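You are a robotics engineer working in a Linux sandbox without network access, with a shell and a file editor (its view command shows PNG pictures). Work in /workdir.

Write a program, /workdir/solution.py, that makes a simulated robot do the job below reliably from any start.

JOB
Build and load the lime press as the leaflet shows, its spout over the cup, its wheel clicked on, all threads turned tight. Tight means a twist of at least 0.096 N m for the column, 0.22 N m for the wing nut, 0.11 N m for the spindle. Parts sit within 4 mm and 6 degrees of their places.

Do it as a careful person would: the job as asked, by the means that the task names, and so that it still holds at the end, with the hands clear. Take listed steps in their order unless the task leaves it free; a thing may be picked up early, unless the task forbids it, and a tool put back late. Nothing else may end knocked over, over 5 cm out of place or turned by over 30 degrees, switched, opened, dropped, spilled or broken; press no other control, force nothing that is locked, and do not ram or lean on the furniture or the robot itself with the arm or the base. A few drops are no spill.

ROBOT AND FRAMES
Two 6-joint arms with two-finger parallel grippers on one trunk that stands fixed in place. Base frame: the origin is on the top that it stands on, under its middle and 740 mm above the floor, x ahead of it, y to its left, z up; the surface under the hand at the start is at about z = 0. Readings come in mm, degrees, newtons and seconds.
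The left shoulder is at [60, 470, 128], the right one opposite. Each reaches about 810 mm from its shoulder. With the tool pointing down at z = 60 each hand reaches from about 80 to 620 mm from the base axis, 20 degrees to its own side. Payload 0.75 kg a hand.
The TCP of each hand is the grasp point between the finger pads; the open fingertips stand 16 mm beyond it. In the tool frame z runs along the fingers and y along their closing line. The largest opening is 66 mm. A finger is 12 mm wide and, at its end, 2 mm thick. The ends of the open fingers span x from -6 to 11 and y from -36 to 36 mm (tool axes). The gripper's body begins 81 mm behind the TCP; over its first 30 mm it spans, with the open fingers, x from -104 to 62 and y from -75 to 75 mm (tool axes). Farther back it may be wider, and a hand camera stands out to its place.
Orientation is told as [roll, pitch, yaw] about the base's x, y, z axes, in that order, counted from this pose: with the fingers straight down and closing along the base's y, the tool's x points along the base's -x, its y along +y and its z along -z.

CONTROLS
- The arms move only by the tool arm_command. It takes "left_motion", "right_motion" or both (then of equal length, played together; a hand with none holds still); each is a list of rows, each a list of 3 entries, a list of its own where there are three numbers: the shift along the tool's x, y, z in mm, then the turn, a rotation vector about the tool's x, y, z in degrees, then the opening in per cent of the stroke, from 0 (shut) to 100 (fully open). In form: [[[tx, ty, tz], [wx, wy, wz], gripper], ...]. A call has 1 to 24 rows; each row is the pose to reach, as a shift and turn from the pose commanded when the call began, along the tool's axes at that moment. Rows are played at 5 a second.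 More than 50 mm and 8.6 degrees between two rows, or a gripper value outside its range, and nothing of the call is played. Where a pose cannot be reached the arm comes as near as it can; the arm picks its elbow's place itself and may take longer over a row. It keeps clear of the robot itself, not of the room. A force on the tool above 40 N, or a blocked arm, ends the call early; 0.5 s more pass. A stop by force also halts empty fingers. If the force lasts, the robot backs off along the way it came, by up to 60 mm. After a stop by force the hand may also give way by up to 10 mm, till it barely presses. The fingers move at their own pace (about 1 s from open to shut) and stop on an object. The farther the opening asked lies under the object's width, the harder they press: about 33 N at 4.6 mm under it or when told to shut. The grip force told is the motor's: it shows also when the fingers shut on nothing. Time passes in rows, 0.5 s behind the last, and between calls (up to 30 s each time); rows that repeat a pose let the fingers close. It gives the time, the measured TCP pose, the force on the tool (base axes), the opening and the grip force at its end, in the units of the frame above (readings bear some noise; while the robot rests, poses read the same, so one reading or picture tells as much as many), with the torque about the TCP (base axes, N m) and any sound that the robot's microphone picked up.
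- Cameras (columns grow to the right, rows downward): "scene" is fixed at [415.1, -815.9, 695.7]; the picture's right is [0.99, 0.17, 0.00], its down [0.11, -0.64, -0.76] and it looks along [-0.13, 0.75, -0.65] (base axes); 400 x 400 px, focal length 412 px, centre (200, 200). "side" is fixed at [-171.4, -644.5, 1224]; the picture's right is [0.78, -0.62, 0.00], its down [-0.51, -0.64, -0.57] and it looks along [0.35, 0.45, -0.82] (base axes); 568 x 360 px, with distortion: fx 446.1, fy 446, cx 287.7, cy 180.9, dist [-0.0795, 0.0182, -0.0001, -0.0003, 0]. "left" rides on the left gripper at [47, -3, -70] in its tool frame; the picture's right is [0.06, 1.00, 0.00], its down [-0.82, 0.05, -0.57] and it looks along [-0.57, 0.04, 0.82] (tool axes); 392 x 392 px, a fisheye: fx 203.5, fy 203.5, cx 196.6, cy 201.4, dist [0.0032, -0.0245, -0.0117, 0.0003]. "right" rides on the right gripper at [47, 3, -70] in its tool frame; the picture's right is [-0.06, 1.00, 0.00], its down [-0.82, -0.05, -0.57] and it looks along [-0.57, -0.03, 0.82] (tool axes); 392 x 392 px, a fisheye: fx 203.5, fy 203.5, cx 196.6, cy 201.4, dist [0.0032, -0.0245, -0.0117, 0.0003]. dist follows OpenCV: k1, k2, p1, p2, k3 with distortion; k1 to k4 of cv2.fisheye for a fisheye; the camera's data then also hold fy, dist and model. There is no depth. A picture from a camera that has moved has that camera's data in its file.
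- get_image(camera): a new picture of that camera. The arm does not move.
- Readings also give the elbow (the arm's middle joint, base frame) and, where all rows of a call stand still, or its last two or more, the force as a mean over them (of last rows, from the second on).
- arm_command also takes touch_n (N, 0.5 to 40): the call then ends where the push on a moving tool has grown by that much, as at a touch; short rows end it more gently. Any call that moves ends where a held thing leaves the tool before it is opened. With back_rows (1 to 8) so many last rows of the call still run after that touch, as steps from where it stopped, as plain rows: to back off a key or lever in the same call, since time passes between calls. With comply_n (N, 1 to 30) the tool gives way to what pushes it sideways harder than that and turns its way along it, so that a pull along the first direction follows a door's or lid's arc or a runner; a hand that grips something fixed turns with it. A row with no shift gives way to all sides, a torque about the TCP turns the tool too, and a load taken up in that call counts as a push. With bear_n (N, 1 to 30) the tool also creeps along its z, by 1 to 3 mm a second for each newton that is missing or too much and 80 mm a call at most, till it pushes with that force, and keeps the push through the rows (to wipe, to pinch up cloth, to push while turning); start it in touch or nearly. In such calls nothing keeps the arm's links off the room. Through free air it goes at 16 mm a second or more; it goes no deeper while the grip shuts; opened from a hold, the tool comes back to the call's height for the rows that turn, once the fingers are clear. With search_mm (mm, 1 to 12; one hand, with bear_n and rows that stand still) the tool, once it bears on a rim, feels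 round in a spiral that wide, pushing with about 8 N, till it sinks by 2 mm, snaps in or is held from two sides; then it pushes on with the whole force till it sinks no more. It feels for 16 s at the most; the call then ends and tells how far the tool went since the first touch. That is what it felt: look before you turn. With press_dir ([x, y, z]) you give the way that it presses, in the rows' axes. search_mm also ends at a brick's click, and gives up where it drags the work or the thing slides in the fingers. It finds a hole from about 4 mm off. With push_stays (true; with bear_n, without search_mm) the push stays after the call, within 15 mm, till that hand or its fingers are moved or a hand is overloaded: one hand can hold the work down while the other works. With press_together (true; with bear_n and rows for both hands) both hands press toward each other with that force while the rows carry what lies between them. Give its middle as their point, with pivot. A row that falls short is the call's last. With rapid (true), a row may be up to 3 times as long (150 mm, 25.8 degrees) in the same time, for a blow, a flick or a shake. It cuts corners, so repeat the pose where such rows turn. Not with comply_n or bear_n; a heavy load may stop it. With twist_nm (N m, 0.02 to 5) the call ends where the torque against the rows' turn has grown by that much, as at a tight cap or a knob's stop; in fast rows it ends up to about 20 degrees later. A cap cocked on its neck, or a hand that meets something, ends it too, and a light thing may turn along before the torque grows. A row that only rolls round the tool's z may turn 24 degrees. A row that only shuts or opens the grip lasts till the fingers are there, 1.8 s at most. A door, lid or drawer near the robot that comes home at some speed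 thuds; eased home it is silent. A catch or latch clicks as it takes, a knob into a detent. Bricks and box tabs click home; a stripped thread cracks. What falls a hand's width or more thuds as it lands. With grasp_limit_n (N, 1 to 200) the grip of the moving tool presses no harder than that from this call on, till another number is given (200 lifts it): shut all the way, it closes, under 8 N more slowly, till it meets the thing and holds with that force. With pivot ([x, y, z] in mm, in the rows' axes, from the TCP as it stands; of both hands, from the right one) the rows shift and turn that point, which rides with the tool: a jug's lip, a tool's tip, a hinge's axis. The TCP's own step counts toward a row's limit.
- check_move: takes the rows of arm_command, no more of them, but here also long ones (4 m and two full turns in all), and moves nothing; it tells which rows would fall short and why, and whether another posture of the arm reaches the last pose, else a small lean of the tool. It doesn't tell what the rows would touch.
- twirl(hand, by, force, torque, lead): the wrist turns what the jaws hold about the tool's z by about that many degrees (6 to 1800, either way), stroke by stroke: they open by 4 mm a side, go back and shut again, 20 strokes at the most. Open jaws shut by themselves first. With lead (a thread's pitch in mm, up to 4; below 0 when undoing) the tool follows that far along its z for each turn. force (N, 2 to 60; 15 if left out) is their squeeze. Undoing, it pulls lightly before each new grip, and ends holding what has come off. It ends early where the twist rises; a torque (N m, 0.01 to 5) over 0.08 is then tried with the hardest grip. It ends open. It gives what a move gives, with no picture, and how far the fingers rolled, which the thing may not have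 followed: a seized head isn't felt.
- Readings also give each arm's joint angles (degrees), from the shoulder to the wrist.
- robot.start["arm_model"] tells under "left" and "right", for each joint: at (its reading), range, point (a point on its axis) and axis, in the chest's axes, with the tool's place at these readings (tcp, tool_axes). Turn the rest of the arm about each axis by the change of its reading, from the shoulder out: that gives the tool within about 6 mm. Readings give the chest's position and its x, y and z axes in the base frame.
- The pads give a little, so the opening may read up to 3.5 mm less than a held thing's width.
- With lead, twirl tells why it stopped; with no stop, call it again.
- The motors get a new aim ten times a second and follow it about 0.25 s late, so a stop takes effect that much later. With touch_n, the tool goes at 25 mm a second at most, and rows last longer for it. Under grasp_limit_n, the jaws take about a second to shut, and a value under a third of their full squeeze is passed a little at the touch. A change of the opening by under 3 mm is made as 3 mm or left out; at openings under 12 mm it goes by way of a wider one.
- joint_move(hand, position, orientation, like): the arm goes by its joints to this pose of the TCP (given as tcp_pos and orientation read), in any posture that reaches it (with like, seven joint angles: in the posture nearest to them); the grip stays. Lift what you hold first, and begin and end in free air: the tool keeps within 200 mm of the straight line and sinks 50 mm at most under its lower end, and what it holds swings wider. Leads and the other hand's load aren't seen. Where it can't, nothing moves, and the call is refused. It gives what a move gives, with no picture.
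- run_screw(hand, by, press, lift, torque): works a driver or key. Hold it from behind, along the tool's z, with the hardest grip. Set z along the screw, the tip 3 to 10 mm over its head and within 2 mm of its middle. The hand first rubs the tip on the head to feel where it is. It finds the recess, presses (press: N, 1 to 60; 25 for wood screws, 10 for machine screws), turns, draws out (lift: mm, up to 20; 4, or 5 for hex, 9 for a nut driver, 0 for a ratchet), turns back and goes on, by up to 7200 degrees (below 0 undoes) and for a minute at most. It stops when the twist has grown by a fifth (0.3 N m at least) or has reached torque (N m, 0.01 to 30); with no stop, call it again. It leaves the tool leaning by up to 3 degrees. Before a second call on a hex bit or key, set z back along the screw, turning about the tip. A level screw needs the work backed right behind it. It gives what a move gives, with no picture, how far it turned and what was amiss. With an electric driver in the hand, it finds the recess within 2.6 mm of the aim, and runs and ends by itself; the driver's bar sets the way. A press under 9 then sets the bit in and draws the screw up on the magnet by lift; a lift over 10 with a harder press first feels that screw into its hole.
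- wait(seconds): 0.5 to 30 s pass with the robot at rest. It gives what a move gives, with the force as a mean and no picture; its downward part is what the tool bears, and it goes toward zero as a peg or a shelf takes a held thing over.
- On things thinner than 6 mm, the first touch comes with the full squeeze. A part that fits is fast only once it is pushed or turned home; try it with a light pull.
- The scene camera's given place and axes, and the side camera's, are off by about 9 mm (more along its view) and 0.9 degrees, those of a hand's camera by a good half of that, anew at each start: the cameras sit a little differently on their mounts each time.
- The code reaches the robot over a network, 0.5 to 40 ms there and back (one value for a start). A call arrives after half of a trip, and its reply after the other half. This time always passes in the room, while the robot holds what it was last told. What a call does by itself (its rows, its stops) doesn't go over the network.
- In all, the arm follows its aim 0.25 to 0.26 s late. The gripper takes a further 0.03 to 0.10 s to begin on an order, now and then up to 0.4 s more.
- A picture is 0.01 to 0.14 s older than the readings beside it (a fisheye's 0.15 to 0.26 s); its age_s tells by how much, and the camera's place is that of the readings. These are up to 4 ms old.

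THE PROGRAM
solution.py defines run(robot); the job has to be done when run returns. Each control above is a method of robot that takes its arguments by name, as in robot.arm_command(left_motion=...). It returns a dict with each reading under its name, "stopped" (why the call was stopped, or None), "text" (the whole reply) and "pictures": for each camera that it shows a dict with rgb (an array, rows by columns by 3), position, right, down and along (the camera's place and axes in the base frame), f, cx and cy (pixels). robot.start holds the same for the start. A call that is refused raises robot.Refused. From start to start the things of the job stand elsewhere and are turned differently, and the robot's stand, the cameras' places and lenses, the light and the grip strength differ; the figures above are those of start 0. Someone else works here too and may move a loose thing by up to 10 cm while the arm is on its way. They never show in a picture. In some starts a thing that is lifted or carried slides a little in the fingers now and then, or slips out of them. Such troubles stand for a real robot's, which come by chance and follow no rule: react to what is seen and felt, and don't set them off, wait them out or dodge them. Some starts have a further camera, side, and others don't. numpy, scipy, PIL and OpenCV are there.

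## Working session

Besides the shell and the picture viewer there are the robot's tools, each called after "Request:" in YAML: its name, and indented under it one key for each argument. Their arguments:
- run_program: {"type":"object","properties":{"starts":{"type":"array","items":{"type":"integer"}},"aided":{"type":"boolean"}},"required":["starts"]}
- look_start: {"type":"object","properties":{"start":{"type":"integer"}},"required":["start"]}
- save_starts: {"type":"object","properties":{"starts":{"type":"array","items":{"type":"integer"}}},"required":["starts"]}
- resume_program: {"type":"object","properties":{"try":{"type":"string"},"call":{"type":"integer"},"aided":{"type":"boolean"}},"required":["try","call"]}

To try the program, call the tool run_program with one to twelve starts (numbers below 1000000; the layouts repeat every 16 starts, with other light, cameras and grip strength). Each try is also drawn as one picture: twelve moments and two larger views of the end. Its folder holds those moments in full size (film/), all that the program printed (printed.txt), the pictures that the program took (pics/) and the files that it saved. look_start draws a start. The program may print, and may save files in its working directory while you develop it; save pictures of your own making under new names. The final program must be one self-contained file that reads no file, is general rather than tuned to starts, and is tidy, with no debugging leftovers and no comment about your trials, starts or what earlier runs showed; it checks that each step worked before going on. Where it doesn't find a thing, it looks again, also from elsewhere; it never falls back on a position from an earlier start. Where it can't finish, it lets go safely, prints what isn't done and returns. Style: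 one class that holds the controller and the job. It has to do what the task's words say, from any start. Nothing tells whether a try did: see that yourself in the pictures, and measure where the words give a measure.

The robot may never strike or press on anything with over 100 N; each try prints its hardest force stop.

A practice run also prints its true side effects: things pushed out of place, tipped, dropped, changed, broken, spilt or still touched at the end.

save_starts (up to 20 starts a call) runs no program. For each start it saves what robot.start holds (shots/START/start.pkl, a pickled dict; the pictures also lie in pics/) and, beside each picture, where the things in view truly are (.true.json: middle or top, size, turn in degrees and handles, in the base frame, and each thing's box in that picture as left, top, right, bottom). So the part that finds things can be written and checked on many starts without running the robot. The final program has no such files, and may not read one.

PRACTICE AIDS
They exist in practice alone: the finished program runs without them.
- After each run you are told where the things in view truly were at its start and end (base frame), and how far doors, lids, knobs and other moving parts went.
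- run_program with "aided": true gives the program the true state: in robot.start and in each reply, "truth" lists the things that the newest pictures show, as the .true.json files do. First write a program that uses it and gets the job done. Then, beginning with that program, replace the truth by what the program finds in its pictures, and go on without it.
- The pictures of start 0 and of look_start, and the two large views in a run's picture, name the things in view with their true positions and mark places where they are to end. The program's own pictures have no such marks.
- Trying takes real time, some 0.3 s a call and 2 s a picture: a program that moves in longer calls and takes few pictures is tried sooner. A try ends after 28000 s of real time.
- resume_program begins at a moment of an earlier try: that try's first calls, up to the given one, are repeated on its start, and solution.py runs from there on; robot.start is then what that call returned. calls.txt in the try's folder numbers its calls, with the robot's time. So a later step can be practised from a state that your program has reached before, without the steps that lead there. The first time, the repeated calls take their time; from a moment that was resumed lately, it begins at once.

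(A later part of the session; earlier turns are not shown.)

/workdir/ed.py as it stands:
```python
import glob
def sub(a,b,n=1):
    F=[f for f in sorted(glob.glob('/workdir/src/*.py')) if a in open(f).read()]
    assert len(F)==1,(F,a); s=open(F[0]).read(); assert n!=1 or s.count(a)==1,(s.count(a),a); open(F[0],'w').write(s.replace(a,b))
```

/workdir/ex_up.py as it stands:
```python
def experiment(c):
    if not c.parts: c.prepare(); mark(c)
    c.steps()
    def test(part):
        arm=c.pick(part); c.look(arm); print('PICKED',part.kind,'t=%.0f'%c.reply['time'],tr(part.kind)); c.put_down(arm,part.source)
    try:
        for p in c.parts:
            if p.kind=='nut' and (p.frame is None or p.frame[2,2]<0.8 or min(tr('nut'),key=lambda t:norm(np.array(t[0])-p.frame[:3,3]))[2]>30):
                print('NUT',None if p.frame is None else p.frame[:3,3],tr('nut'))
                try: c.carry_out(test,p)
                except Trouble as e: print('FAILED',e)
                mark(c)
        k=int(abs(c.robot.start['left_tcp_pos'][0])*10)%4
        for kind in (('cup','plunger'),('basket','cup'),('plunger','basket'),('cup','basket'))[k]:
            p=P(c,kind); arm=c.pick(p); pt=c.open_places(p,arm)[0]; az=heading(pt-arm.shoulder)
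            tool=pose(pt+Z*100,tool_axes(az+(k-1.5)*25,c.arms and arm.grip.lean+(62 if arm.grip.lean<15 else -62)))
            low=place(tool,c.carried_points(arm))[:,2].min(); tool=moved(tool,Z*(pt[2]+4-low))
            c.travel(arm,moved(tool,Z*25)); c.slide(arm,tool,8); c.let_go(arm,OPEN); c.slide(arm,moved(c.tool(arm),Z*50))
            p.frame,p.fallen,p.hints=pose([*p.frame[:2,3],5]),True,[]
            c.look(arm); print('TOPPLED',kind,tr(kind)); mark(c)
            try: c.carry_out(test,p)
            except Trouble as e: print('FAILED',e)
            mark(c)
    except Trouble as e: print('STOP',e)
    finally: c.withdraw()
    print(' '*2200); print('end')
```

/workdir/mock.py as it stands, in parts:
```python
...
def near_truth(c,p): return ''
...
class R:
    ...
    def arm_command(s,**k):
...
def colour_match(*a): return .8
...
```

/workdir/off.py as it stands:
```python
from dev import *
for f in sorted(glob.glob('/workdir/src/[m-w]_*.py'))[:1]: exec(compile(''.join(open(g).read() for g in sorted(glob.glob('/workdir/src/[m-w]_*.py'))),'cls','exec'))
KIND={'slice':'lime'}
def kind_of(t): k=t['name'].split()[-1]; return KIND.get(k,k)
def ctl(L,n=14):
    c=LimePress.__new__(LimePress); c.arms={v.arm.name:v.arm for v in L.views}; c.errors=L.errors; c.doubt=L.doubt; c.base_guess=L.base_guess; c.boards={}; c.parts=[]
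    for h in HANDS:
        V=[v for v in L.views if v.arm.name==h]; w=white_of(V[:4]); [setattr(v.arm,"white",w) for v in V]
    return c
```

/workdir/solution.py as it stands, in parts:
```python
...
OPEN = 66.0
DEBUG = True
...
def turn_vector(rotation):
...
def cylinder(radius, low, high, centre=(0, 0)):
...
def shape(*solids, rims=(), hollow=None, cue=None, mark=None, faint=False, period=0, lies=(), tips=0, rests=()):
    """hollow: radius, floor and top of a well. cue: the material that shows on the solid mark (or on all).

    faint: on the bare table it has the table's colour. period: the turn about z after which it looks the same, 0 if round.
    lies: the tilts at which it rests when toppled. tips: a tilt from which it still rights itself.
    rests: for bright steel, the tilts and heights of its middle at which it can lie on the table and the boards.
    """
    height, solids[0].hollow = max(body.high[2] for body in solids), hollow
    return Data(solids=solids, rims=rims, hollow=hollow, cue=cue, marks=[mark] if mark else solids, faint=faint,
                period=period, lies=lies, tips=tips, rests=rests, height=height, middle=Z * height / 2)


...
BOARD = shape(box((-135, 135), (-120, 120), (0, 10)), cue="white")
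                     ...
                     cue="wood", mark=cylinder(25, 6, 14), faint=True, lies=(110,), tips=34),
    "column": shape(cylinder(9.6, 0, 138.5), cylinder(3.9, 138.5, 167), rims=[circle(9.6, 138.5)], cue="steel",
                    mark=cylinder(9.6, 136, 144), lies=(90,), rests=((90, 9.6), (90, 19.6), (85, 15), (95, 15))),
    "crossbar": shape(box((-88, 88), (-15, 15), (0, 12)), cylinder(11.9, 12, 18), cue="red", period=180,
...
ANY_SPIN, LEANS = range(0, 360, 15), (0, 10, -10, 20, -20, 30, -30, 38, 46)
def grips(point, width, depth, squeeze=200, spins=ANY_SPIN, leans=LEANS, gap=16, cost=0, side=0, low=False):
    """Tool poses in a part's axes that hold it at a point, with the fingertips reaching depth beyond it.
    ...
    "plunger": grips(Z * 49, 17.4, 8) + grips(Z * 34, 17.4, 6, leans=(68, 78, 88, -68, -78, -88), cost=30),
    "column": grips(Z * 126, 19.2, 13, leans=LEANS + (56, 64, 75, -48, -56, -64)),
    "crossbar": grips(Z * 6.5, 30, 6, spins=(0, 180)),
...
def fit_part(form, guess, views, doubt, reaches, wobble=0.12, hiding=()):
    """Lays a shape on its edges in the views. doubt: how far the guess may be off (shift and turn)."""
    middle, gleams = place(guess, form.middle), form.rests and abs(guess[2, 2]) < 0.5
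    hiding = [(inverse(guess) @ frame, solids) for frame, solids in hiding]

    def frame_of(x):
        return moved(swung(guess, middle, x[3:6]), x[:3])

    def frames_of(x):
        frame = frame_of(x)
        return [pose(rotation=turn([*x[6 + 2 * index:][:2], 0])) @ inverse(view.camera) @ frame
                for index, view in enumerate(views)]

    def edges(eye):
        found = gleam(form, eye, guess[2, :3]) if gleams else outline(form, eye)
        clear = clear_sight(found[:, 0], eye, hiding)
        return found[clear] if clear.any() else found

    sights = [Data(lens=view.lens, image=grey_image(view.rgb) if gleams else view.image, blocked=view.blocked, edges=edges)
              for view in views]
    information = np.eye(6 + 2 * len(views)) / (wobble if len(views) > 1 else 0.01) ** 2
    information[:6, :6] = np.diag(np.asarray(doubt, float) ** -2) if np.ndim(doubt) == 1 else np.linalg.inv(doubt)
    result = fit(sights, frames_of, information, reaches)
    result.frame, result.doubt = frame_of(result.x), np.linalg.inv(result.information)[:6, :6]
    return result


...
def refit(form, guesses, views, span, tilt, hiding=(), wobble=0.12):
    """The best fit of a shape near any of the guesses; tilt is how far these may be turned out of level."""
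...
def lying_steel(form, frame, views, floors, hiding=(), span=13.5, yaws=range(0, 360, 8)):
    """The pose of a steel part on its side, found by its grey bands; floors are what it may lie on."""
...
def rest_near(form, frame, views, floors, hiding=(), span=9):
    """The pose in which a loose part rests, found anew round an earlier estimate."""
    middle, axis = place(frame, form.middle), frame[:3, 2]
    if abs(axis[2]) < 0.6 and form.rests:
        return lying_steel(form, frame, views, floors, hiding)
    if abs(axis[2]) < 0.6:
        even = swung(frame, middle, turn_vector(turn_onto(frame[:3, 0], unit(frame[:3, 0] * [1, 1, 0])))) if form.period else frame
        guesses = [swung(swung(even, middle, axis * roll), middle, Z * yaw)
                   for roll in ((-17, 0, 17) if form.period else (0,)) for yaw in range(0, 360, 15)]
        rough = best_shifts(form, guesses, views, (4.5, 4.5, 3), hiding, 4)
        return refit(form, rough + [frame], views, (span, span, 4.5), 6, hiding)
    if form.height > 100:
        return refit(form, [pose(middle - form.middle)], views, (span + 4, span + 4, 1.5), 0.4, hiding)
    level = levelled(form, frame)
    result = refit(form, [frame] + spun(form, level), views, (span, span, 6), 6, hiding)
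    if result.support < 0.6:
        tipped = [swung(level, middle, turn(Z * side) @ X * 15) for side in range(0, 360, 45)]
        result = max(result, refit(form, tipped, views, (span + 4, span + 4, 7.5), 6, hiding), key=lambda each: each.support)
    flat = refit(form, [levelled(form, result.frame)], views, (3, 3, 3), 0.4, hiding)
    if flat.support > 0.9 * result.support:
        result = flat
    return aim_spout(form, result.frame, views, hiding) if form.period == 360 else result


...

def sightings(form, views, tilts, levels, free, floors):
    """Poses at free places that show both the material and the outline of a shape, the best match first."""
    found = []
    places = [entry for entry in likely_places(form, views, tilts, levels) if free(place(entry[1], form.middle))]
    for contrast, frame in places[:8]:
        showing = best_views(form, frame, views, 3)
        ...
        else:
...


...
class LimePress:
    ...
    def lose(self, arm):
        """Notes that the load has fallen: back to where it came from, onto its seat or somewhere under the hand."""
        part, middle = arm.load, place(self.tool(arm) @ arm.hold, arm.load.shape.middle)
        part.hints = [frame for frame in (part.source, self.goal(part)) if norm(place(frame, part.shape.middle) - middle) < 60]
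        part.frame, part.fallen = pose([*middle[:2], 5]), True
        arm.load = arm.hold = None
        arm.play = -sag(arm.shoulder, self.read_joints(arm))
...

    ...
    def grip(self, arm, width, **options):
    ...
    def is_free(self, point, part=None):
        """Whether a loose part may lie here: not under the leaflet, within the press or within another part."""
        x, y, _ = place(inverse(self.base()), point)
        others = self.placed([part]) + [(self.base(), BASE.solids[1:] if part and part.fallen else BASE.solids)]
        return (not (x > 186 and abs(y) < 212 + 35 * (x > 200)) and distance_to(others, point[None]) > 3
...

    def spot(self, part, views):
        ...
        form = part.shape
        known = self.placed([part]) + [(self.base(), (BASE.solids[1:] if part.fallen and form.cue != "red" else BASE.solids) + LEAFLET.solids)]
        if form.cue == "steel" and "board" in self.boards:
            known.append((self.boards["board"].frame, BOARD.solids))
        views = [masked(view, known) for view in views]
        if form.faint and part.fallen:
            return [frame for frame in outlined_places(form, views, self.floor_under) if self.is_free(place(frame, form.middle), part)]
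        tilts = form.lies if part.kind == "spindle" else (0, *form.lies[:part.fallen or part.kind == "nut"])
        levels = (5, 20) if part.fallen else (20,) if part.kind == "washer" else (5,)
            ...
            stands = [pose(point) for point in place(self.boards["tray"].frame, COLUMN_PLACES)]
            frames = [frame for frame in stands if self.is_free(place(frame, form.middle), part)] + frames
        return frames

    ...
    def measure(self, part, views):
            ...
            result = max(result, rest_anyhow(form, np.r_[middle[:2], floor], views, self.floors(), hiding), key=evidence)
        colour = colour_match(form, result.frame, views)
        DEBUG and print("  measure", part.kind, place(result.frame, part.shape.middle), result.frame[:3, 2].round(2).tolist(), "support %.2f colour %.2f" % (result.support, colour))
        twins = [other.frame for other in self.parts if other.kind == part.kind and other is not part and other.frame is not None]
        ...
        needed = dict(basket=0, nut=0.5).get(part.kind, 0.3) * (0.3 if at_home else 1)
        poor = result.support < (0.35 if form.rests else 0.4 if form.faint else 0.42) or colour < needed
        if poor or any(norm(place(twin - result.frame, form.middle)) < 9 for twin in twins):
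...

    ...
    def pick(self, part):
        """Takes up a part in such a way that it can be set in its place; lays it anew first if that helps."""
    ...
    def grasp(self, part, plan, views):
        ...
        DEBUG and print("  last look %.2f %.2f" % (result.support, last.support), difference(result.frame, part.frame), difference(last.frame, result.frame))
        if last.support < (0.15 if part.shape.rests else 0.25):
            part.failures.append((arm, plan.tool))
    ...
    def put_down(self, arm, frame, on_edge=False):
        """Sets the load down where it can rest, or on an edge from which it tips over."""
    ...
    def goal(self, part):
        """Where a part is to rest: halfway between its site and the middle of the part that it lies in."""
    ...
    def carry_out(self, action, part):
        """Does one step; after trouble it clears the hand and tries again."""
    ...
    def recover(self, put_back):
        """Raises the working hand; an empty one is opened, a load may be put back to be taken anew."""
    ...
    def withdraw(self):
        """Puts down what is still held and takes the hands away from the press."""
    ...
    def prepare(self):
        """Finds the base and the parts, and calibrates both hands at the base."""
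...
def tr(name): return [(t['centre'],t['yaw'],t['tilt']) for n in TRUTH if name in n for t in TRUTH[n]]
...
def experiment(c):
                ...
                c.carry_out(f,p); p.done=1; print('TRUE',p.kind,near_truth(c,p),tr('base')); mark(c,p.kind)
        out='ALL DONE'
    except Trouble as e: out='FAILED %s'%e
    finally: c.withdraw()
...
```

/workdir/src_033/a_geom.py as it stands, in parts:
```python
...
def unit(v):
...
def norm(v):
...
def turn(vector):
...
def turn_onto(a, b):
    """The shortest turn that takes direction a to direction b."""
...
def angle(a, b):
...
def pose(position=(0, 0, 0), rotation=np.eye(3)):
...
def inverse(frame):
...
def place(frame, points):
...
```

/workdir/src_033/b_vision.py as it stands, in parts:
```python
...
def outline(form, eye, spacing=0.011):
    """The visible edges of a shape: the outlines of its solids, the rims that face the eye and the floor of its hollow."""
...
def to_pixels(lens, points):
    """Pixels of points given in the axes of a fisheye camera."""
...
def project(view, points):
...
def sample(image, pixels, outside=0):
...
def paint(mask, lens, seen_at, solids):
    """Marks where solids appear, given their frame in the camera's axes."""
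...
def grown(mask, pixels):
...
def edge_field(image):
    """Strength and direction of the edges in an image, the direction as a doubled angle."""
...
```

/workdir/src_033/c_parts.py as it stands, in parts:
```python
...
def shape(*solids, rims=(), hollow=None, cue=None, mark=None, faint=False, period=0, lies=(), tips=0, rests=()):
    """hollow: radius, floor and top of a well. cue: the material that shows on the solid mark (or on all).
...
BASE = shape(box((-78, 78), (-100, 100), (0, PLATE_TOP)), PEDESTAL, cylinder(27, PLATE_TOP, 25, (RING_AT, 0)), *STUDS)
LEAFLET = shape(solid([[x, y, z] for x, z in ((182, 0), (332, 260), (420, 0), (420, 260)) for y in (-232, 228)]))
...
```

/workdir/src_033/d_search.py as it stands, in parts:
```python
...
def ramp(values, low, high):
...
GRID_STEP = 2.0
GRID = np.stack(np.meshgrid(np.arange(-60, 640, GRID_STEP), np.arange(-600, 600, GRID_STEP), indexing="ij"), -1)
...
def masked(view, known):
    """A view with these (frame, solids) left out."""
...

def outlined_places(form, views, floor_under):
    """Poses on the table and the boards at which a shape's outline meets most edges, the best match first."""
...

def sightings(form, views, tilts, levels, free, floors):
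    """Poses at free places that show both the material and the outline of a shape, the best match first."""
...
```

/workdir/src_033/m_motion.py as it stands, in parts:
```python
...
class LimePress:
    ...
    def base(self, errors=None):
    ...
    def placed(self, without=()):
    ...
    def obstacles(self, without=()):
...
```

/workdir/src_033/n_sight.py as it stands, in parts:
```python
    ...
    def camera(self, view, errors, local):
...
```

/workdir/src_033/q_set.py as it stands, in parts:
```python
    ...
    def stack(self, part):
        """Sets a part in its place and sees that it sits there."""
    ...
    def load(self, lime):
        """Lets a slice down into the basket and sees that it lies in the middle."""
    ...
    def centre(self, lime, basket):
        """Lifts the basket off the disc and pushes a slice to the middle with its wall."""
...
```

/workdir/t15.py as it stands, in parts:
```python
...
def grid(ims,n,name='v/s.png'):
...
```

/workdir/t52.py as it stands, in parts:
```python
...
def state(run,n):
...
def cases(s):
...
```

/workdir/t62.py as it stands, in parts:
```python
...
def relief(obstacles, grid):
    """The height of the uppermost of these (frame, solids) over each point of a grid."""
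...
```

```bash
cd /workdir; cat > e1.py <<'E'
from ed import sub
import re
s=open('src/d_search.py').read()
a=s.index('def outlined_places'); b=s.index('def sightings')
new='''def relief(obstacles):
    """The height of the uppermost of these (frame, solids) over each point of the grid."""
    heights = np.zeros(GRID.shape[:2], np.float32)
    for frame, solids in obstacles:
        for body in solids:
            corners, normals = place(frame, body.corners)[:, :2], body.faces[:, :3] @ frame[:3, :3].T
            under = ((GRID >= corners.min(0)) & (GRID <= corners.max(0))).all(2)
            rise = np.where(np.abs(normals[:, 2]) < 1e-6, 1e-6, normals[:, 2])
            levels = (normals @ frame[:3, 3] - body.faces[:, 3] - GRID[under] @ normals[:, :2].T) / rise
            top, bottom = levels[:, rise > 0].min(1), levels[:, rise < 0].max(1)
            heights[under] = np.maximum(heights[under], top * (top > bottom))
    return heights


def let_down(form, heights, places, chance):
    """Lets a round shape down onto a relief, turned at random; gives the middles and axes of the poses in which it stays."""
    tilts = np.where(chance.random(len(places)) < 0.1, np.radians(chance.choice([0.5, *form.lies], len(places))),
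                     np.arccos(chance.uniform(-1, 1, len(places))))
    yaws = chance.uniform(0, 2 * np.pi, len(places))
    way, sine, cosine = np.float32([np.cos(yaws), np.sin(yaws)]).T, *np.float32([np.sin(tilts), np.cos(tilts)])[..., None]
    rims = [[(side * body.high[0], z) for side, z in zip((-1, 1, 1, -1), np.repeat([body.low[2], body.high[2]], 2))] for body in form.solids]
    profile = np.vstack([np.linspace(a, b, int(norm(np.subtract(a, b)) / 9) + 2) for rim in rims for a, b in zip(rim, rim[1:])])
    across, along = np.float32(profile - form.middle[1:]).T
    out, up = along * sine + across * cosine, along * cosine - across * sine
    cells = (np.float32(places - GRID[0, 0])[:, None] + out[..., None] * way[:, None]) / GRID_STEP
    needed = sample(heights, cells[..., ::-1]) - up
    touching = needed > needed.max(1, keepdims=True) - 4
    stays = (touching & (out > -3)).any(1) & (touching & (out < 3)).any(1)
    return np.c_[places, needed.max(1)][stays], np.c_[way * sine, cosine][stays]


def outline_template(form, slant, distance):
    """The edges of a round shape seen at a slant to its axis, and their weights on its two sides.

    Edges that run on past its ends count against it.
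    """
    edges = outline(form, form.middle + turn(Y * slant) @ Z * distance, spacing=0.035)
    sides = edges[np.abs(edges[:, 1, 2] - edges[:, 0, 2]) > 0.29]
    beyond = np.vstack([sides + Z * 30, sides - Z * 30])
    both = np.vstack([edges, beyond[np.linalg.norm(beyond[:, None, 0] - edges[:, 0], axis=2).min(1) > 6]])
    weights = np.where(np.arange(len(both)) < len(edges), 1, -GHOST) / (len(edges) / 2 + 3)
    return np.float32(both[:, :2] - form.middle), np.float32([weights * (both[:, 0, 1] > 0), weights * (both[:, 0, 1] <= 0)]).T

GHOST = 0.7

def shows(view, points):
    return (sample(view.blocked, project(view, points), 1) == 0) & (np.linalg.norm(points - view.camera[:3, 3], axis=-1) < 480)


def outline_scores(templates, views, fields, middles, axes):
    """How well both sides of a round shape's outline meet the edges in those views that show it."""
    total, count = np.zeros((len(middles), 2)), np.zeros(len(middles))
    for view, field in zip(views, fields):
        rays, shown = unit(view.camera[:3, 3] - middles), shows(view, middles)
        across = unit(np.cross(axes, rays))
        frames = np.float32(np.stack([np.cross(across, axes), across, axes], 1) @ view.camera[:3, :3])
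        seen_at = np.float32(place(inverse(view.camera), middles))
        slants = np.round(np.degrees(np.arccos((axes * rays).sum(1).clip(-1, 1))) / 10)
        for slant, (edges, weights) in enumerate(templates):
            chosen = shown & (slants == slant)
            at, on = (to_pixels(view.lens, edges[:, end] @ frames[chosen] + seen_at[chosen, None]) for end in (0, 1))
            (x, y), met = np.moveaxis(unit(on - at), 2, 0), sample(field, at)
            met = met[..., 0] * (y * y - x * x) - 2 * met[..., 1] * x * y
            total[chosen] += np.where(weights.sum(1) < 0, met.clip(0), met) @ weights
        count += shown
    return (0.7 * total.min(1) + 0.3 * total.mean(1)) / np.maximum(count + 0.5, 2.5)


def outlined_places(form, views, obstacles, near=None):
    """Poses in which a round shape may rest on the obstacles and its outline meets most edges, as (score, frame)."""
    chance, heights = np.random.default_rng(0), relief(obstacles)
    wanted = np.any([shows(view, np.dstack([GRID, heights + 20])) for view in views], 0) & (heights < 150)
    places = GRID[wanted] if near is None else near[:2] + chance.uniform(-30, 30, (12000, 2))
    templates = [outline_template(form, slant, 280 if near is None else 200) for slant in range(0, 181, 10)]
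    fields = [edge_field(view.image) * (view.blocked == 0)[..., None] for view in views]
    batches = [let_down(form, heights, chance.choice(places, 50000) + chance.uniform(-1, 1, (50000, 2)), chance)
               for _ in range(len(places) // 2000 + 1)]
    for blur, keep, spread in ((2.0, 1500, 3), (1.2, 600, 2), (0.6, 400, 1.2), (0.6, 400, 0.8), (0.6, 400, 0)):
        blurred = [cv2.GaussianBlur(field, (0, 0), blur) for field in fields]
        scores = np.hstack([outline_scores(templates, views, blurred, *batch) for batch in batches])
        middles, axes = (np.vstack(each) for each in zip(*batches))
        best = np.argsort(-scores)[:20 * keep]
        cells = np.round(np.c_[middles[best] / 12, axes[best] * form.height / 24])
        best = best[np.sort(np.unique(cells, axis=0, return_index=True)[1])][:keep]
        aside, tipped, along = chance.normal(0, spread, (3, 30, len(best), 3)) * (np.arange(30) > 0)[:, None, None]
        batches = [((middles[best] + aside + axes[best] * along[..., :1] * form.height / 80).reshape(-1, 3),
                    unit(axes[best] + tipped * 2 / form.height).reshape(-1, 3))]
    found = []
    for score, middle, axis in zip(scores[best], middles[best], axes[best]):
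        axis = unit(axis) * (np.sign(axis[2]) if form.hollow else 1)
        if all(norm(place(other, form.middle) - middle) > 25 or (near is not None and other[:3, 2] @ axis < 0) for _, other in found):
            found.append((score, pose(middle - axis * form.height / 2, turn_onto(Z, axis))))
    return found


'''
open('src/d_search.py','w').write(s[:a]+new+s[b:])
E
python3 e1.py; cat > t63.py <<'E'
from off import *
from t52 import state,cases
import os
def test(run,L,mk,kind,idx,centre,true,name=''):
    c=state(run,mk); ps=[p for p in c.parts if p.kind==kind]; part=min(ps,key=lambda p:norm(p.frame[:2,3]-centre[:2]) if p.frame is not None else 0)
    known=c.placed([part])+[(c.base(),BASE.solids[1:])]; part.fallen=True
    V=[masked(L.views[i],known) for i in idx]; t=time.time()
    F=outlined_places(part.shape,V,c.obstacles([part]))
    M=[place(f,part.shape.middle) for _,f in F]; r=next((i for i,m in enumerate(M) if norm(m-true)<20),None)
    print(run,kind,name,'rank',r,'%.0fs'%(time.time()-t),[round(float(f[0]),2) for f in F[:5]],'' if r is None else (M[r]-true,'tilt %.0f'%angle(F[r][1][:3,2],Z),'%.2f'%F[r][0]),true if r!=0 else '',M[0] if r!=0 else '',flush=True)
if __name__=='__main__':
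    for run,mk,kind,idx,c,t in (('033_start20',384,'column',(82,84,85),(470,-100),(542,-92,69)),('033_start30',448,'column',(84,86,87),(465,-251),(350,-281,35)),('033_start16',184,'basket',(42,44,45),(445,132),(458,127,38))):
        L=load(run); test(run,L,mk,kind,idx,np.array(c),np.array(t),'near')
        test(run,L,mk,kind,[i for i,v in enumerate(L.views) if v.n>mk and v.tag=='survey'][:8],np.array(c),np.array(t),'s0')
    for s in range(12):
        if not os.path.exists(f'runs/032_start{s}'): continue
        L=None
        for run,kind,pt,tilt,a,b in cases(s):
            if kind=='cup': continue
            L=L or load(run); idx=[i for i,v in enumerate(L.views) if a<v.n<b]; sv=[i for i in idx if L.views[i].tag=='survey']
            print('   true tilt',tilt)
            for name,ii in (('near',idx[:2]),('s0',sv[:8]),('s1',sv[8:16])):
                if ii: test(run,L,a,kind,ii,pt,pt,name)
E
python3 t63.py
```

```text
033_start20 column near rank 0 7s [0.23, 0.2, 0.18, 0.18, 0.18] (array([-5.94, -5.63,  7.45]), 'tilt 61', '0.23')  
033_start20 column s0 rank 3 18s [0.21, 0.21, 0.2, 0.2, 0.19] (array([-0.84, -9.75,  2.14]), 'tilt 56', '0.20') [542 -92  69] [375.77 188.24  11.69]
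033_start30 column near rank 0 7s [0.22, 0.22, 0.2, 0.19, 0.19] (array([-1.35, -0.17, -0.47]), 'tilt 84', '0.22')  
033_start30 column s0 rank None 18s [0.29, 0.29, 0.27, 0.24]  [ 350 -281   35] [369.14  41.86  11.11]
033_start16 basket near rank 0 8s [0.29, 0.2, 0.14, 0.13, 0.13] (array([ 5.15,  6.37, -0.9 ]), 'tilt 20', '0.29')  
033_start16 basket s0 rank 0 23s [0.32, 0.17, 0.15, 0.14, 0.14] (array([4.06, 5.6 , 0.89]), 'tilt 20', '0.32')  
   true tilt 0.0
032_start0 plunger near rank 0 6s [0.3, 0.14, 0.13, 0.13, 0.13] (array([3.2 , 5.05, 2.19]), 'tilt 1', '0.30')  
   true tilt 90.0
032_start0 basket near rank 0 5s [0.26, 0.15, 0.14, 0.14, 0.13] (array([-0.92,  5.56,  0.79]), 'tilt 89', '0.26')  
   true tilt 0.0
032_start1 plunger near rank 4 6s [0.23, 0.22, 0.22, 0.2, 0.18] (array([-1.26,  2.99,  3.17]), 'tilt 3', '0.18') [198. 308.  28.] [317.77  68.47  36.11]
032_start1 plunger s0 rank 23 21s [0.2, 0.17, 0.17, 0.17, 0.16] (array([-2.17,  2.47, -1.06]), 'tilt 3', '0.13') [198. 308.  28.] [359.28 597.93  36.37]
032_start1 plunger s1 rank 18 21s [0.17, 0.17, 0.15, 0.14, 0.14] (array([-2.46,  2.79,  1.9 ]), 'tilt 1', '0.11') [198. 308.  28.] [546.27 -23.55  53.06]
   true tilt 110.0
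032_start2 plunger near rank 19 5s [0.13, 0.13, 0.13, 0.12, 0.12] (array([ -2.63, -10.03,  -2.23]), 'tilt 111', '0.10') [385. 503.  18.] [397.43 595.15  37.94]
032_start2 plunger s0 rank 3 21s [0.2, 0.17, 0.17, 0.16, 0.16] (array([-0.24, -4.6 , -8.01]), 'tilt 110', '0.16') [385. 503.  18.] [368.56 587.05  45.68]
032_start2 plunger s1 rank None 19s [0.18, 0.16, 0.16, 0.15, 0.13]  [385. 503.  18.] [ 502.98 -155.56   42.44]
   true tilt 52.0
032_start2 basket near rank 0 4s [0.26, 0.15, 0.13, 0.11, 0.11] (array([-1.86, -1.32,  3.63]), 'tilt 55', '0.26')  
032_start2 basket s0 rank 0 20s [0.22, 0.16, 0.14, 0.14, 0.13] (array([-1.39,  0.04,  1.27]), 'tilt 52', '0.22')  
032_start2 basket s1 rank 4 20s [0.2, 0.13, 0.13, 0.13, 0.12] (array([-12.79,   3.1 ,   7.95]), 'tilt 50', '0.12') [413. 506.  42.] [ 503.47 -179.62   51.15]
   true tilt 0.0
032_start4 plunger near rank 0 6s [0.23, 0.21, 0.2, 0.19, 0.18] (array([ 6.4 , -3.29, -0.07]), 'tilt 5', '0.23')  
032_start4 plunger s0 rank 0 21s [0.22, 0.18, 0.17, 0.16, 0.16] (array([ 6.25, -0.8 ,  1.36]), 'tilt 4', '0.22')  
032_start4 plunger s1 rank 0 21s [0.22, 0.18, 0.17, 0.15, 0.15] (array([ 5.33, -1.58, -0.09]), 'tilt 2', '0.22')  
   true tilt 90.0
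032_start4 basket near rank 0 6s [0.33, 0.15, 0.15, 0.14, 0.14] (array([ 7.49, -6.9 , -0.03]), 'tilt 88', '0.33')  
   true tilt 0.0
032_start5 plunger near rank 0 6s [0.21, 0.18, 0.18, 0.16, 0.16] (array([5.01, 0.05, 1.52]), 'tilt 4', '0.21')  
032_start5 plunger s0 rank 1 20s [0.2, 0.18, 0.17, 0.17, 0.16] (array([ 5.6 ,  1.4 , -0.47]), 'tilt 10', '0.18') [146. 161.  28.] [ 565.19 -149.53   74.28]
032_start5 plunger s1 rank 1 18s [0.19, 0.16, 0.16, 0.16, 0.15] (array([5.85, 0.25, 2.22]), 'tilt 4', '0.16') [146. 161.  28.] [ 547.75 -149.69   64.85]
   true tilt 0.0
032_start6 plunger near rank 0 6s [0.21, 0.19, 0.16, 0.16, 0.16] (array([-1.91, -2.28, -1.73]), 'tilt 2', '0.21')  
032_start6 plunger s0 rank 0 19s [0.19, 0.17, 0.16, 0.16, 0.16] (array([-0.69,  4.29,  2.19]), 'tilt 10', '0.19')  
032_start6 plunger s1 rank 0 19s [0.17, 0.17, 0.16, 0.16, 0.15] (array([-1.81, -1.15,  4.25]), 'tilt 4', '0.17')  
   true tilt 110.0
032_start7 plunger near rank 21 5s [0.16, 0.14, 0.13, 0.12, 0.12] (array([ 7.5 , 15.79, -5.52]), 'tilt 104', '0.10') [391. 497.  18.] [284.25 330.93  15.31]
032_start7 plunger s0 rank 26 20s [0.18, 0.17, 0.16, 0.16, 0.15] (array([-18.97,  -0.72,   5.32]), 'tilt 127', '0.13') [391. 497.  18.] [ 554.98 -250.84   49.36]
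032_start7 plunger s1 rank None 19s [0.15, 0.14, 0.13, 0.13, 0.13]  [391. 497.  18.] [ 452.91 -404.33   43.33]
   true tilt 0.0
032_start7 basket near rank 0 5s [0.29, 0.15, 0.14] (array([-2.84, -1.93,  1.32]), 'tilt 6', '0.29')  
032_start7 basket s0 rank 0 21s [0.32, 0.22, 0.22, 0.18] (array([-5.35,  7.68, -3.27]), 'tilt 7', '0.32')  
032_start7 basket s1 rank 1 22s [0.17, 0.16, 0.14, 0.14, 0.14] (array([-0.69,  4.87, -7.4 ]), 'tilt 7', '0.16') [309. 482.  31.] [ 557.62 -246.75   71.28]
   true tilt 0.0
032_start10 plunger near rank 2 6s [0.23, 0.23, 0.22, 0.17, 0.17] (array([-1.51, -1.23,  1.36]), 'tilt 0', '0.22') [ 149. -311.   28.] [ 322.54 -173.1    34.82]
032_start10 plunger s0 rank 2 20s [0.17, 0.17, 0.17, 0.17, 0.16] (array([-3.15, -1.05, -4.7 ]), 'tilt 5', '0.17') [ 149. -311.   28.] [497.61 544.61  24.67]
032_start10 plunger s1 rank 2 22s [0.17, 0.17, 0.16, 0.14, 0.13] (array([-1.37, -0.86, -1.31]), 'tilt 3', '0.16') [ 149. -311.   28.] [ 539.79 -197.53   47.62]
   true tilt 90.0
032_start10 basket near rank 0 6s [0.29, 0.14, 0.13, 0.13, 0.13] (array([ 9.49, -3.81, -2.22]), 'tilt 89', '0.29')  
   true tilt 0.0
032_start11 plunger near rank 0 4s [0.17, 0.14, 0.13, 0.12, 0.12] (array([ 0.19, -2.07,  1.26]), 'tilt 1', '0.17')  
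032_start11 plunger s0 rank 0 19s [0.19, 0.18, 0.18, 0.15, 0.15] (array([ 0.8 , -1.  ,  0.11]), 'tilt 6', '0.19')  
032_start11 plunger s1 rank 24 17s [0.18, 0.16, 0.15, 0.14, 0.14] (array([ 5.15,  3.34, -4.94]), 'tilt 1', '0.11') [456. 532.  28.] [538.52  18.26  48.65]
   true tilt 90.0
032_start11 basket near rank 0 4s [0.24, 0.14, 0.12, 0.11, 0.11] (array([-0.86, -1.81, -1.29]), 'tilt 90', '0.24')  
```

```bash
cd /workdir; cat > e1.py <<'E'
from ed import sub
sub('''def outlined_places(form, views, obstacles, near=None):
    """Poses in which a round shape may rest on the obstacles and its outline meets most edges, as (score, frame)."""
    chance, heights = np.random.default_rng(0), relief(obstacles)
    wanted = np.any([shows(view, np.dstack([GRID, heights + 20])) for view in views], 0) & (heights < 150)
''','''def strange_edges(view, obstacles):
    """The edges in a view, less those round these (frame, solids) and weakened on the leaflet's print."""
    rims, print_ = np.zeros_like(view.blocked), np.zeros_like(view.blocked)
    for frame, solids in obstacles:
        for body in solids:
            cover = paint(np.zeros_like(rims), view.lens, inverse(view.camera) @ frame, [body])
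            rims |= grown(cover, 3) & grown(1 - cover, 3)
            print_ |= cover * (body in LEAFLET.solids)
    return edge_field(view.image) * np.float32((view.blocked == 0) * (1 - 0.7 * rims) * (1 - DAMP * print_))[..., None]

DAMP=0.35

def outlined_places(form, views, obstacles, near=None):
    """Poses in which a round shape may rest on the obstacles and its outline meets most edges, as (score, frame)."""
    chance, heights = np.random.default_rng(0), relief(obstacles)
    wanted = np.any([shows(view, np.dstack([GRID, heights + 20])) for view in views], 0) & (heights < 150) & (np.abs(GRID[..., 1]) < 560)
''')
sub('''    fields = [edge_field(view.image) * (view.blocked == 0)[..., None] for view in views]
    batches''','''    fields = [strange_edges(view, obstacles) for view in views]
    batches''')
sub('''        middles, axes = (np.vstack(each) for each in zip(*batches))
        best = np.argsort(-scores)[:20 * keep]
''','''        middles, axes = (np.vstack(each) for each in zip(*batches))
        odd = np.abs(np.degrees(np.arccos(axes[:, 2:].clip(-1, 1))) - [0, *form.lies]).min(1)
        scores *= 1 - 0.2 * ramp(odd, 3, 12) * (near is None)
        best = np.argsort(-scores)[:20 * keep]
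''')
s=open('src/d_search.py').read().replace('(body in LEAFLET.solids)','(body is LEAFLET.solids[0])'); open('src/d_search.py','w').write(s)
E
python3 e1.py; python3 t63.py | grep -v "true tilt" | cut -c1-170
```

```text
033_start20 column near rank 0 6s [0.12, 0.1, 0.09, 0.08, 0.08] (array([-5.07, -6.3 ,  4.69]), 'tilt 60', '0.12')  
033_start20 column s0 rank 6 15s [0.13, 0.12, 0.12, 0.11, 0.11] (array([-1.57, -8.64,  2.82]), 'tilt 55', '0.10') [542 -92  69] [369.49 164.13   5.09]
033_start30 column near rank 0 6s [0.21, 0.18, 0.16, 0.14, 0.13] (array([ 2.19,  1.12, -1.57]), 'tilt 88', '0.21')  
033_start30 column s0 rank 0 15s [0.17, 0.15, 0.15, 0.15, 0.15] (array([ 1.7 ,  0.14, -8.73]), 'tilt 87', '0.17')  
033_start16 basket near rank 0 8s [0.17, 0.1, 0.1, 0.08, 0.08] (array([ 5.25,  6.32, -0.77]), 'tilt 18', '0.17')  
033_start16 basket s0 rank 0 21s [0.19, 0.11, 0.1, 0.1, 0.1] (array([4.26, 6.09, 0.96]), 'tilt 18', '0.19')  
032_start0 plunger near rank 0 6s [0.31, 0.12, 0.11, 0.11, 0.11] (array([3.32, 4.02, 2.12]), 'tilt 0', '0.31')  
032_start0 basket near rank 0 5s [0.26, 0.13, 0.13, 0.11, 0.11] (array([-0.77,  5.3 ,  0.72]), 'tilt 88', '0.26')  
032_start1 plunger near rank 0 6s [0.18, 0.14, 0.14, 0.13, 0.12] (array([-1.92,  3.03,  0.92]), 'tilt 1', '0.18')  
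032_start1 plunger s0 rank 2 20s [0.13, 0.13, 0.13, 0.12, 0.12] (array([-3.02,  2.39, -1.89]), 'tilt 2', '0.13') [198. 308.  28.] [461.26 557.27   8.19]
032_start1 plunger s1 rank 0 21s [0.11, 0.1, 0.09, 0.09, 0.09] (array([-1.97,  2.59, -0.28]), 'tilt 1', '0.11')  
032_start2 plunger near rank 4 5s [0.11, 0.11, 0.11, 0.1, 0.1] (array([ -3.14, -10.45,   0.81]), 'tilt 111', '0.10') [385. 503.  18.] [520.98 555.47  11.13]
032_start2 plunger s0 rank 0 20s [0.16, 0.12, 0.12, 0.12, 0.11] (array([-0.65, -5.19, -3.88]), 'tilt 112', '0.16')  
032_start2 plunger s1 rank 5 19s [0.09, 0.09, 0.09, 0.09, 0.09] (array([-3.43, -6.14, -0.91]), 'tilt 113', '0.09') [385. 503.  18.] [444.65 380.58  10.39]
032_start2 basket near rank 0 4s [0.2, 0.12, 0.11, 0.1, 0.09] (array([-2.33, -1.11,  4.76]), 'tilt 54', '0.20')  
032_start2 basket s0 rank 0 21s [0.18, 0.11, 0.11, 0.11, 0.11] (array([-1.58, -0.12,  1.6 ]), 'tilt 52', '0.18')  
032_start2 basket s1 rank 1 23s [0.12, 0.1, 0.09, 0.09, 0.08] (array([-2.6 , 17.27, -8.78]), 'tilt 50', '0.10') [413. 506.  42.] [ 499.98 -181.33   55.49]
032_start4 plunger near rank 0 6s [0.22, 0.11, 0.11, 0.11, 0.11] (array([ 5.75, -3.09,  0.83]), 'tilt 5', '0.22')  
032_start4 plunger s0 rank 0 20s [0.22, 0.11, 0.1, 0.09, 0.09] (array([ 6.04, -1.23,  1.3 ]), 'tilt 3', '0.22')  
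032_start4 plunger s1 rank 0 21s [0.21, 0.1, 0.1, 0.09, 0.09] (array([ 5.67, -1.24,  0.73]), 'tilt 2', '0.21')  
032_start4 basket near rank 0 6s [0.32, 0.1, 0.1, 0.1, 0.1] (array([ 7.73, -6.89, -0.16]), 'tilt 88', '0.32')  
032_start5 plunger near rank 0 6s [0.2, 0.13, 0.12, 0.12, 0.12] (array([4.83, 0.56, 1.16]), 'tilt 2', '0.20')  
032_start5 plunger s0 rank 0 19s [0.15, 0.1, 0.1, 0.1, 0.1] (array([ 5.29,  0.37, -0.37]), 'tilt 7', '0.15')  
032_start5 plunger s1 rank 0 22s [0.16, 0.11, 0.1, 0.1, 0.1] (array([5.55, 0.1 , 2.34]), 'tilt 2', '0.16')  
032_start6 plunger near rank 0 7s [0.21, 0.12, 0.12, 0.12, 0.11] (array([-3.18, -1.63,  0.88]), 'tilt 3', '0.21')  
032_start6 plunger s0 rank 0 21s [0.17, 0.11, 0.1, 0.09, 0.09] (array([-2.74,  3.95, -1.02]), 'tilt 0', '0.17')  
032_start6 plunger s1 rank 0 21s [0.18, 0.1, 0.09, 0.09, 0.09] (array([-0.91, -1.09,  4.24]), 'tilt 1', '0.18')  
032_start7 plunger near rank 24 5s [0.12, 0.12, 0.11, 0.11, 0.11] (array([-4.24, -1.34, -3.43]), 'tilt 115', '0.09') [391. 497.  18.] [168.18 311.02   5.27]
032_start7 plunger s0 rank None 20s [0.14, 0.14, 0.13, 0.13, 0.12]  [391. 497.  18.] [305.34 508.92  10.06]
032_start7 plunger s1 rank None 22s [0.1, 0.1, 0.1, 0.1, 0.09]  [391. 497.  18.] [411.54 563.44  19.95]
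032_start7 basket near rank 0 5s [0.26, 0.13, 0.11, 0.11, 0.11] (array([-2.66, -0.77,  0.62]), 'tilt 4', '0.26')  
032_start7 basket s0 rank 0 23s [0.3, 0.17, 0.15] (array([-2.68,  2.09, -0.94]), 'tilt 2', '0.30')  
032_start7 basket s1 rank 0 24s [0.15, 0.12, 0.11, 0.1, 0.09] (array([-1.59,  6.31, -7.31]), 'tilt 3', '0.15')  
032_start10 plunger near rank 0 6s [0.22, 0.15, 0.13, 0.13, 0.12] (array([-1.74, -1.66,  1.34]), 'tilt 2', '0.22')  
032_start10 plunger s0 rank 0 20s [0.16, 0.14, 0.14, 0.13, 0.13] (array([-2.45, -1.35, -3.93]), 'tilt 1', '0.16')  
032_start10 plunger s1 rank 0 21s [0.15, 0.11, 0.1, 0.09, 0.09] (array([-2.03, -1.55, -4.61]), 'tilt 3', '0.15')  
032_start10 basket near rank 0 5s [0.3, 0.12, 0.12, 0.11, 0.11] (array([ 8.59, -4.75, -0.24]), 'tilt 89', '0.30')  
032_start11 plunger near rank 0 4s [0.18, 0.11, 0.1, 0.1, 0.1] (array([ 0.13, -2.31, -0.48]), 'tilt 1', '0.18')  
032_start11 plunger s0 rank 0 19s [0.19, 0.12, 0.09, 0.09, 0.09] (array([ 0.85, -4.77,  4.06]), 'tilt 2', '0.19')  
032_start11 plunger s1 rank 0 19s [0.11, 0.09, 0.09, 0.09, 0.09] (array([ 3.21,  1.41, -2.44]), 'tilt 1', '0.11')  
032_start11 basket near rank 0 4s [0.24, 0.09, 0.09, 0.08, 0.08] (array([-2.19, -2.19, -0.89]), 'tilt 89', '0.24')  
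```

```bash
cd /workdir; cat > e1.py <<'E'
from ed import sub
sub('''def sightings(''','''def rest_freely(form, point, views, obstacles):
    """The pose of a round part that may lean on other things, found anew round a point."""
    fits = []
    for score, frame in outlined_places(form, views, obstacles, point)[:3]:
        result = fit_part(form, frame, views, (2, 2, 2, 2, 2, 2), (4, 2.5, 2), hiding=obstacles)
        DEBUG and print("    free", place(result.frame, form.middle), result.frame[:3, 2].round(2).tolist(), "score %.2f support %.2f" % (score, result.support))
        result.support = 0.5 * result.support + score
        fits.append(result)
    return max(fits, key=lambda result: result.support)


def sightings(''')
sub('''cue="steel",
                    mark=cylinder(9.6, 136, 144), lies=(90,), rests=((90, 9.6), (90, 19.6), (85, 15), (95, 15))),''','''cue="steel",
                    mark=cylinder(9.6, 136, 144), faint=True, lies=(90,)),''')
sub('''    middle, gleams = place(guess, form.middle), form.rests and abs(guess[2, 2]) < 0.5
''','''    middle, gleams = place(guess, form.middle), form.gleams and abs(guess[2, 2]) < 0.5
''')
sub('''                period=period, lies=lies, tips=tips, rests=rests, height=height, middle=Z * height / 2)''','''                period=period, lies=lies, tips=tips, rests=rests, height=height, middle=Z * height / 2,
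                gleams=cue == "steel" and bool(lies))''')
sub('''    if abs(axis[2]) < 0.6 and form.rests:
        return lying_steel(form, frame, views, floors, hiding)
    if abs(axis[2]) < 0.6:''','''    if abs(axis[2]) < 0.6 and form.rests:
        return lying_steel(form, frame, views, floors, hiding)
    if form.height > 100:
        return refit(form, [pose(middle - form.middle)], views, (span + 4, span + 4, 1.5), 0.4, hiding)
    if abs(axis[2]) < 0.6:''')
sub('''        return refit(form, rough + [frame], views, (span, span, 4.5), 6, hiding)
    if form.height > 100:
        return refit(form, [pose(middle - form.middle)], views, (span + 4, span + 4, 1.5), 0.4, hiding)
''','''        return refit(form, rough + [frame], views, (span, span, 4.5), 6, hiding)
''')
sub('''        colour = colour_match(form, result.frame, views)
''','''        if form.lies and not form.period and part.fallen and result.support < 0.45:
            result = max(result, rest_freely(form, middle, views, hiding), key=lambda each: each.support)
        colour = colour_match(form, result.frame, views)
''')
sub('''(0.35 if form.rests else 0.4''','''(0.35 if form.gleams else 0.4''')
sub('''(0.15 if part.shape.rests else 0.25)''','''(0.15 if part.shape.gleams else 0.25)''')
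sub('''        known = self.placed([part]) + [(self.base(), (BASE.solids[1:] if part.fallen and form.cue != "red" else BASE.solids) + LEAFLET.solids)]
        if form.cue == "steel" and "board" in self.boards:
            known.append((self.boards["board"].frame, BOARD.solids))
        views = [masked(view, known) for view in views]
        if form.faint and part.fallen:
            return [frame for frame in outlined_places(form, views, self.floor_under) if self.is_free(place(frame, form.middle), part)]
        tilts''','''        known, outlined = self.placed([part]) + [(self.base(), BASE.solids[part.fallen and form.cue != "red":])], []
        if part.fallen and (form.faint or form.gleams):
            found = outlined_places(form, [masked(view, known) for view in views], self.obstacles([part]))
            outlined = [frame for _, frame in found if self.is_free(place(frame, form.middle), part)]
            if form.faint:
                return outlined
        known.append((self.base(), LEAFLET.solids))
        if form.cue == "steel" and "board" in self.boards:
            known.append((self.boards["board"].frame, BOARD.solids))
        views = [masked(view, known) for view in views]
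        tilts''')
sub('''            frames = [frame for frame in stands if self.is_free(place(frame, form.middle), part)] + frames
        return frames''','''            frames = [frame for frame in stands if self.is_free(place(frame, form.middle), part)] + frames
        return frames[:2] + outlined[:1] + frames[2:]''')
sub('''        x, y, _ = place(inverse(self.base()), point)
''','''        x, y, z = place(inverse(self.base()), point)
        x -= 0.55 * max(0.0, z - 20)
''')
sub('''        part.hints = [frame for frame in (part.source, self.goal(part)) if norm(place(frame, part.shape.middle) - middle) < 60]
        part.frame, part.fallen = pose([*middle[:2], 5]), True
''','''        back = (place(part.source, part.shape.middle) - middle) * [1, 1, 0]
        part.hints = [frame for frame, near in ((self.goal(part), 60), (part.source, 150)) if norm((frame[:3, 3] - middle)[:2]) < near]
        part.frame, part.fallen = pose([*middle[:2], 5] + back * min(1.0, 70 / (norm(back) + 1))), True
''')
sub('''    "column": grips(Z * 126, 19.2, 13, leans=LEANS + (56, 64, 75, -48, -56, -64)),''','''    "column": (grips(Z * 126, 19.2, 13, leans=LEANS + (56, 64, 75, -48, -56, -64))
               + [grip for at in (108, 88) for grip in grips(Z * at, 19.2, 7, leans=(46, 56, 64, 75), gap=12, cost=30)]),''')
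E
python3 e1.py; cat > ex_drop.py <<'E'
import random
def with_drop(c,chosen,rng):
    hover=c.hover; send=c.send
    def dropping(arm,rows,**o):
        k=rng.choice([0,0,1,1,2]); op=min(OPEN,arm.grip.width+14)/OPEN*100
        R=[[r[:3,3].tolist(),turn_vector(r[:3,:3]).tolist(),op if i>=k else 0] for i,r in enumerate(rows[:k+3])]
        c.send=send; c.reply=c.robot.arm_command(**{arm.name+'_motion':R},**o); arm.opening=op*OPEN/100
        part=arm.load; print('DROP',part.kind,k,c.robot.n); c.dropped=(part,c.robot.n)
        try: c.lose(arm)
        finally:
            arm.play=np.zeros(6)
    def hov(arm):
        if any(arm.load is p for p in chosen):
            chosen[:]=[p for p in chosen if p is not arm.load]; c.send=dropping
        try: return hover(arm)
        finally: c.send=send
    c.hover=hov
def experiment(c):
    rng=random.Random(int(sum(c.reply['left_tcp_pos'])*10))
    c.prepare(); mark(c)
    steps=c.steps(); W=dict(column=.75,crossbar=.6,wheel=.6,spindle=.4,cup=.3,pan=.35,disc=.3,basket=.3,plunger=.35,lime=.15,washer=.25,nut=.1)
    chosen=[p for p in c.parts if rng.random()<W[p.kind]]; print('CHOSEN',[p.kind for p in chosen]); with_drop(c,chosen,rng)
    _mark=lambda n: mark(Data(**{k:x for k,x in vars(c).items() if k not in('hover','send','dropped','locate')}),n)
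    locate=c.locate
    def loc(part,arm=None):
        d=getattr(c,'dropped',None); c.dropped=None
        if d: _mark('dropped '+part.kind)
        try: return locate(part,arm)
        finally:
            if d: print('FOUND',part.kind,None if part.frame is None else (place(part.frame,part.shape.middle),round(angle(part.frame[:3,2],Z))),tr(part.kind))
    c.locate=loc; out=None
    try:
        for f,p in steps:
            try:
                if out is None or f==c.move_off:
                    c.carry_out(f,p)
                    if f!=c.move_off: p.done=1; print('TRUE',p.kind,near_truth(c,p)); _mark(p.kind)
                elif any(p is q for q in chosen):
                    try: c.hover(c.pick(p))
                    except Trouble as e: print(e); c.recover(False)
                    arm=c.pick(p); print('REPICKED',p.kind); c.put_down(arm,p.source)
            except (Trouble,c.robot.Refused) as e:
                print('FAILED',e); out=out or 'FAILED %s'%e; c.withdraw()
    finally: c.withdraw()
    print(' '*2400); print(out or 'ALL DONE')
E
./build.sh ex_drop.py && python3 lint.py solution.py | grep -v "unused local\|bad call shape"; sed -n 1,200p mock.py | head -70
```

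```text
unused globals ['STUD_TOP', 'say', 'P', 'run']
dup []
no attr was 1941
no attr was 1941
unused methods ['__init__', 'build']
clash set()
"""Smoke test: kinematic fake robot, stubbed vision, random troubles. usage: mock.py layout p seed"""
import sys,random
from off import *
s=int(sys.argv[1]); PR=float(sys.argv[2]); random.seed(int(sys.argv[3])); DEBUG=len(sys.argv)>4
def near_truth(c,p): return ''
L=load(f'008_start{s}'); c=ctl(L); c.started=False; c.drift=np.eye(4); c.busy=None; c.clicked=False
for a in c.arms.values(): a.load=a.hold=a.grip=None; a.local=np.zeros(6); a.opening=OPEN
c.reply={'left_grip_width':66,'right_grip_width':66}
c.take_stock([c.aligned(v) for v in L.views[:14]]); c.started=True
bad=lambda k=1:random.random()<PR*k
def callers():
    f=sys._getframe(1); out={}
    while f: out.setdefault(f.f_code.co_name,f.f_locals); f=f.f_back
    return out
class R:
    class Refused(Exception): pass
    def __init__(s):
        s.q={h:joints_for(a.shoulder,c.facing(a,10,270,230)) for h,a in c.arms.items()}; s.w={h:66. for h in HANDS}; s.n=0; s.m=0; s.turned={}
        s.cmd={h:forward(a.shoulder,s.q[h]+sag(a.shoulder,s.q[h])) for h,a in c.arms.items()}
    def rep(s,**k):
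        s.n+=1; r=dict(stopped=None,text='',time=s.n,**{})
        for h,a in c.arms.items():
            T=forward(a.shoulder,s.q[h]); M=T[:3,:3]@DOWN
            r[h+'_tcp_pos']=T[:3,3]; r[h+'_orientation']=np.degrees([np.arctan2(M[2,1],M[2,2]),-np.arcsin(M[2,0]),np.arctan2(M[1,0],M[0,0])])
            r[h+'_grip_width']=s.w[h]; r[h+'_grip_force']=0; r[h+'_ft_force']=np.zeros(3); r[h+'_moment']=-T[:3,2]*s.m
        r.update(k); return r
    def check_move(s,**k): return dict(text='')
    def wait(s,**k): return s.rep()
    def get_image(s,camera): return dict(pictures={camera:dict(rgb=L.views[0].rgb)})
    def arm_command(s,**k):
        h=[h for h in HANDS if h+'_motion' in k][0]; a=c.arms[h]; rows=k[h+'_motion']; assert 0<len(rows)<25,len(rows); C=callers(); x={}; s.m=0.05
        last=np.eye(4); lim=3 if k.get('rapid') else 1
        for t,w,g in rows:
            assert 0<=g<=100; now=pose(t,turn(w)); d=difference(now,last); last=now
            assert norm(d[:3])<=50*lim and (norm(d[3:])<=8.6*lim or (norm(d[3:5])<1e-3 and abs(d[5])<=24)),(d,list(C))
        s.cmd[h]=s.cmd[h]@last; q=joints_for(a.shoulder,s.cmd[h]); q=q-sag(a.shoulder,q); q=q-sag(a.shoulder,q)+sag(a.shoulder,q+sag(a.shoulder,q))
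        s.q[h]=np.clip(s.q[h],q-JOINT_PLAY,q+JOINT_PLAY); want=g*OPEN/100; stop=0
        if 'grasp' in C and want==0: stop=0 if bad() else C['grasp']['grip'].width-1
        elif a.load: stop=0 if bad(.05) else a.grip.width-1
        elif 'wind' in C:
            p=C['wind']['part']; stop=0 if bad(.3) else THREADS[p.kind].width-1
            if 'turn_down' in C:
                s.turned[id(p)]=s.turned.get(id(p),0)+C['turn_down']['by']
                if s.turned[id(p)]>(2150 if p.kind=='nut' else 1400): s.m=0.5; x=dict(stopped='twist' if 'twist_nm' in k else None)
                elif 'twist_nm' in k and bad(.3): x=dict(stopped='twist')
        s.w[h]=max(want,stop)
        if 'bear_n' in k and k['bear_n']>=20 and not bad(3): x=dict(heard='snap')
        if 'travel' in C and bad(.05): x=dict(stopped='force')
        if x.get('stopped'): s.cmd[h]=forward(a.shoulder,s.q[h])
        return s.rep(**x)
c.robot=R(); c.reply=c.robot.rep()
def fit(sights,frames_of,information,reaches,start=None):
    x=np.zeros(len(information)); F=frames_of(x)
    for si,f in zip(sights,F): assert len(si.edges(inverse(f)[:3,3]))
    if 'inspect' in callers() and len(x)<20 and bad(): x[:2]=3.3
    return Data(x=x,information=information,support=0.7 if not blind[0] else 0.1,count=100)
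blind=[0]; _look=LimePress.look
def look(c,arm): blind[0]=bad(.5); return _look(c,arm)
LimePress.look=look
def best_shifts(form,guesses,views,span,hiding=(),count=3): return [guesses[len(guesses)//2 if len(guesses)>60 and len(guesses)!=72 else -1 if len(guesses)==5 else 0]]
def rest_near(form,frame,*a,**k): return Data(frame=frame,support=0.1 if blind[0] else 0.7,count=100)
def rest_anyhow(*a): return Data(frame=np.eye(4),support=0.0,count=100)
def aim_spout(form,frame,*a,**k): return Data(frame=frame,support=0.7)
def colour_match(*a): return .8
home={id(p):p.frame for p in c.parts}
LimePress.spot=lambda c,p,views:[home[id(p)]] if views and not bad() else []
LimePress.prepare=lambda c:None
_poke=LimePress.poke
def poke(c,arm,goal):
    r=_poke(c,arm,goal); return arm.load.site.entry if norm((goal-c.goal(arm.load))[:2,3])>4 or bad(3) else r
```

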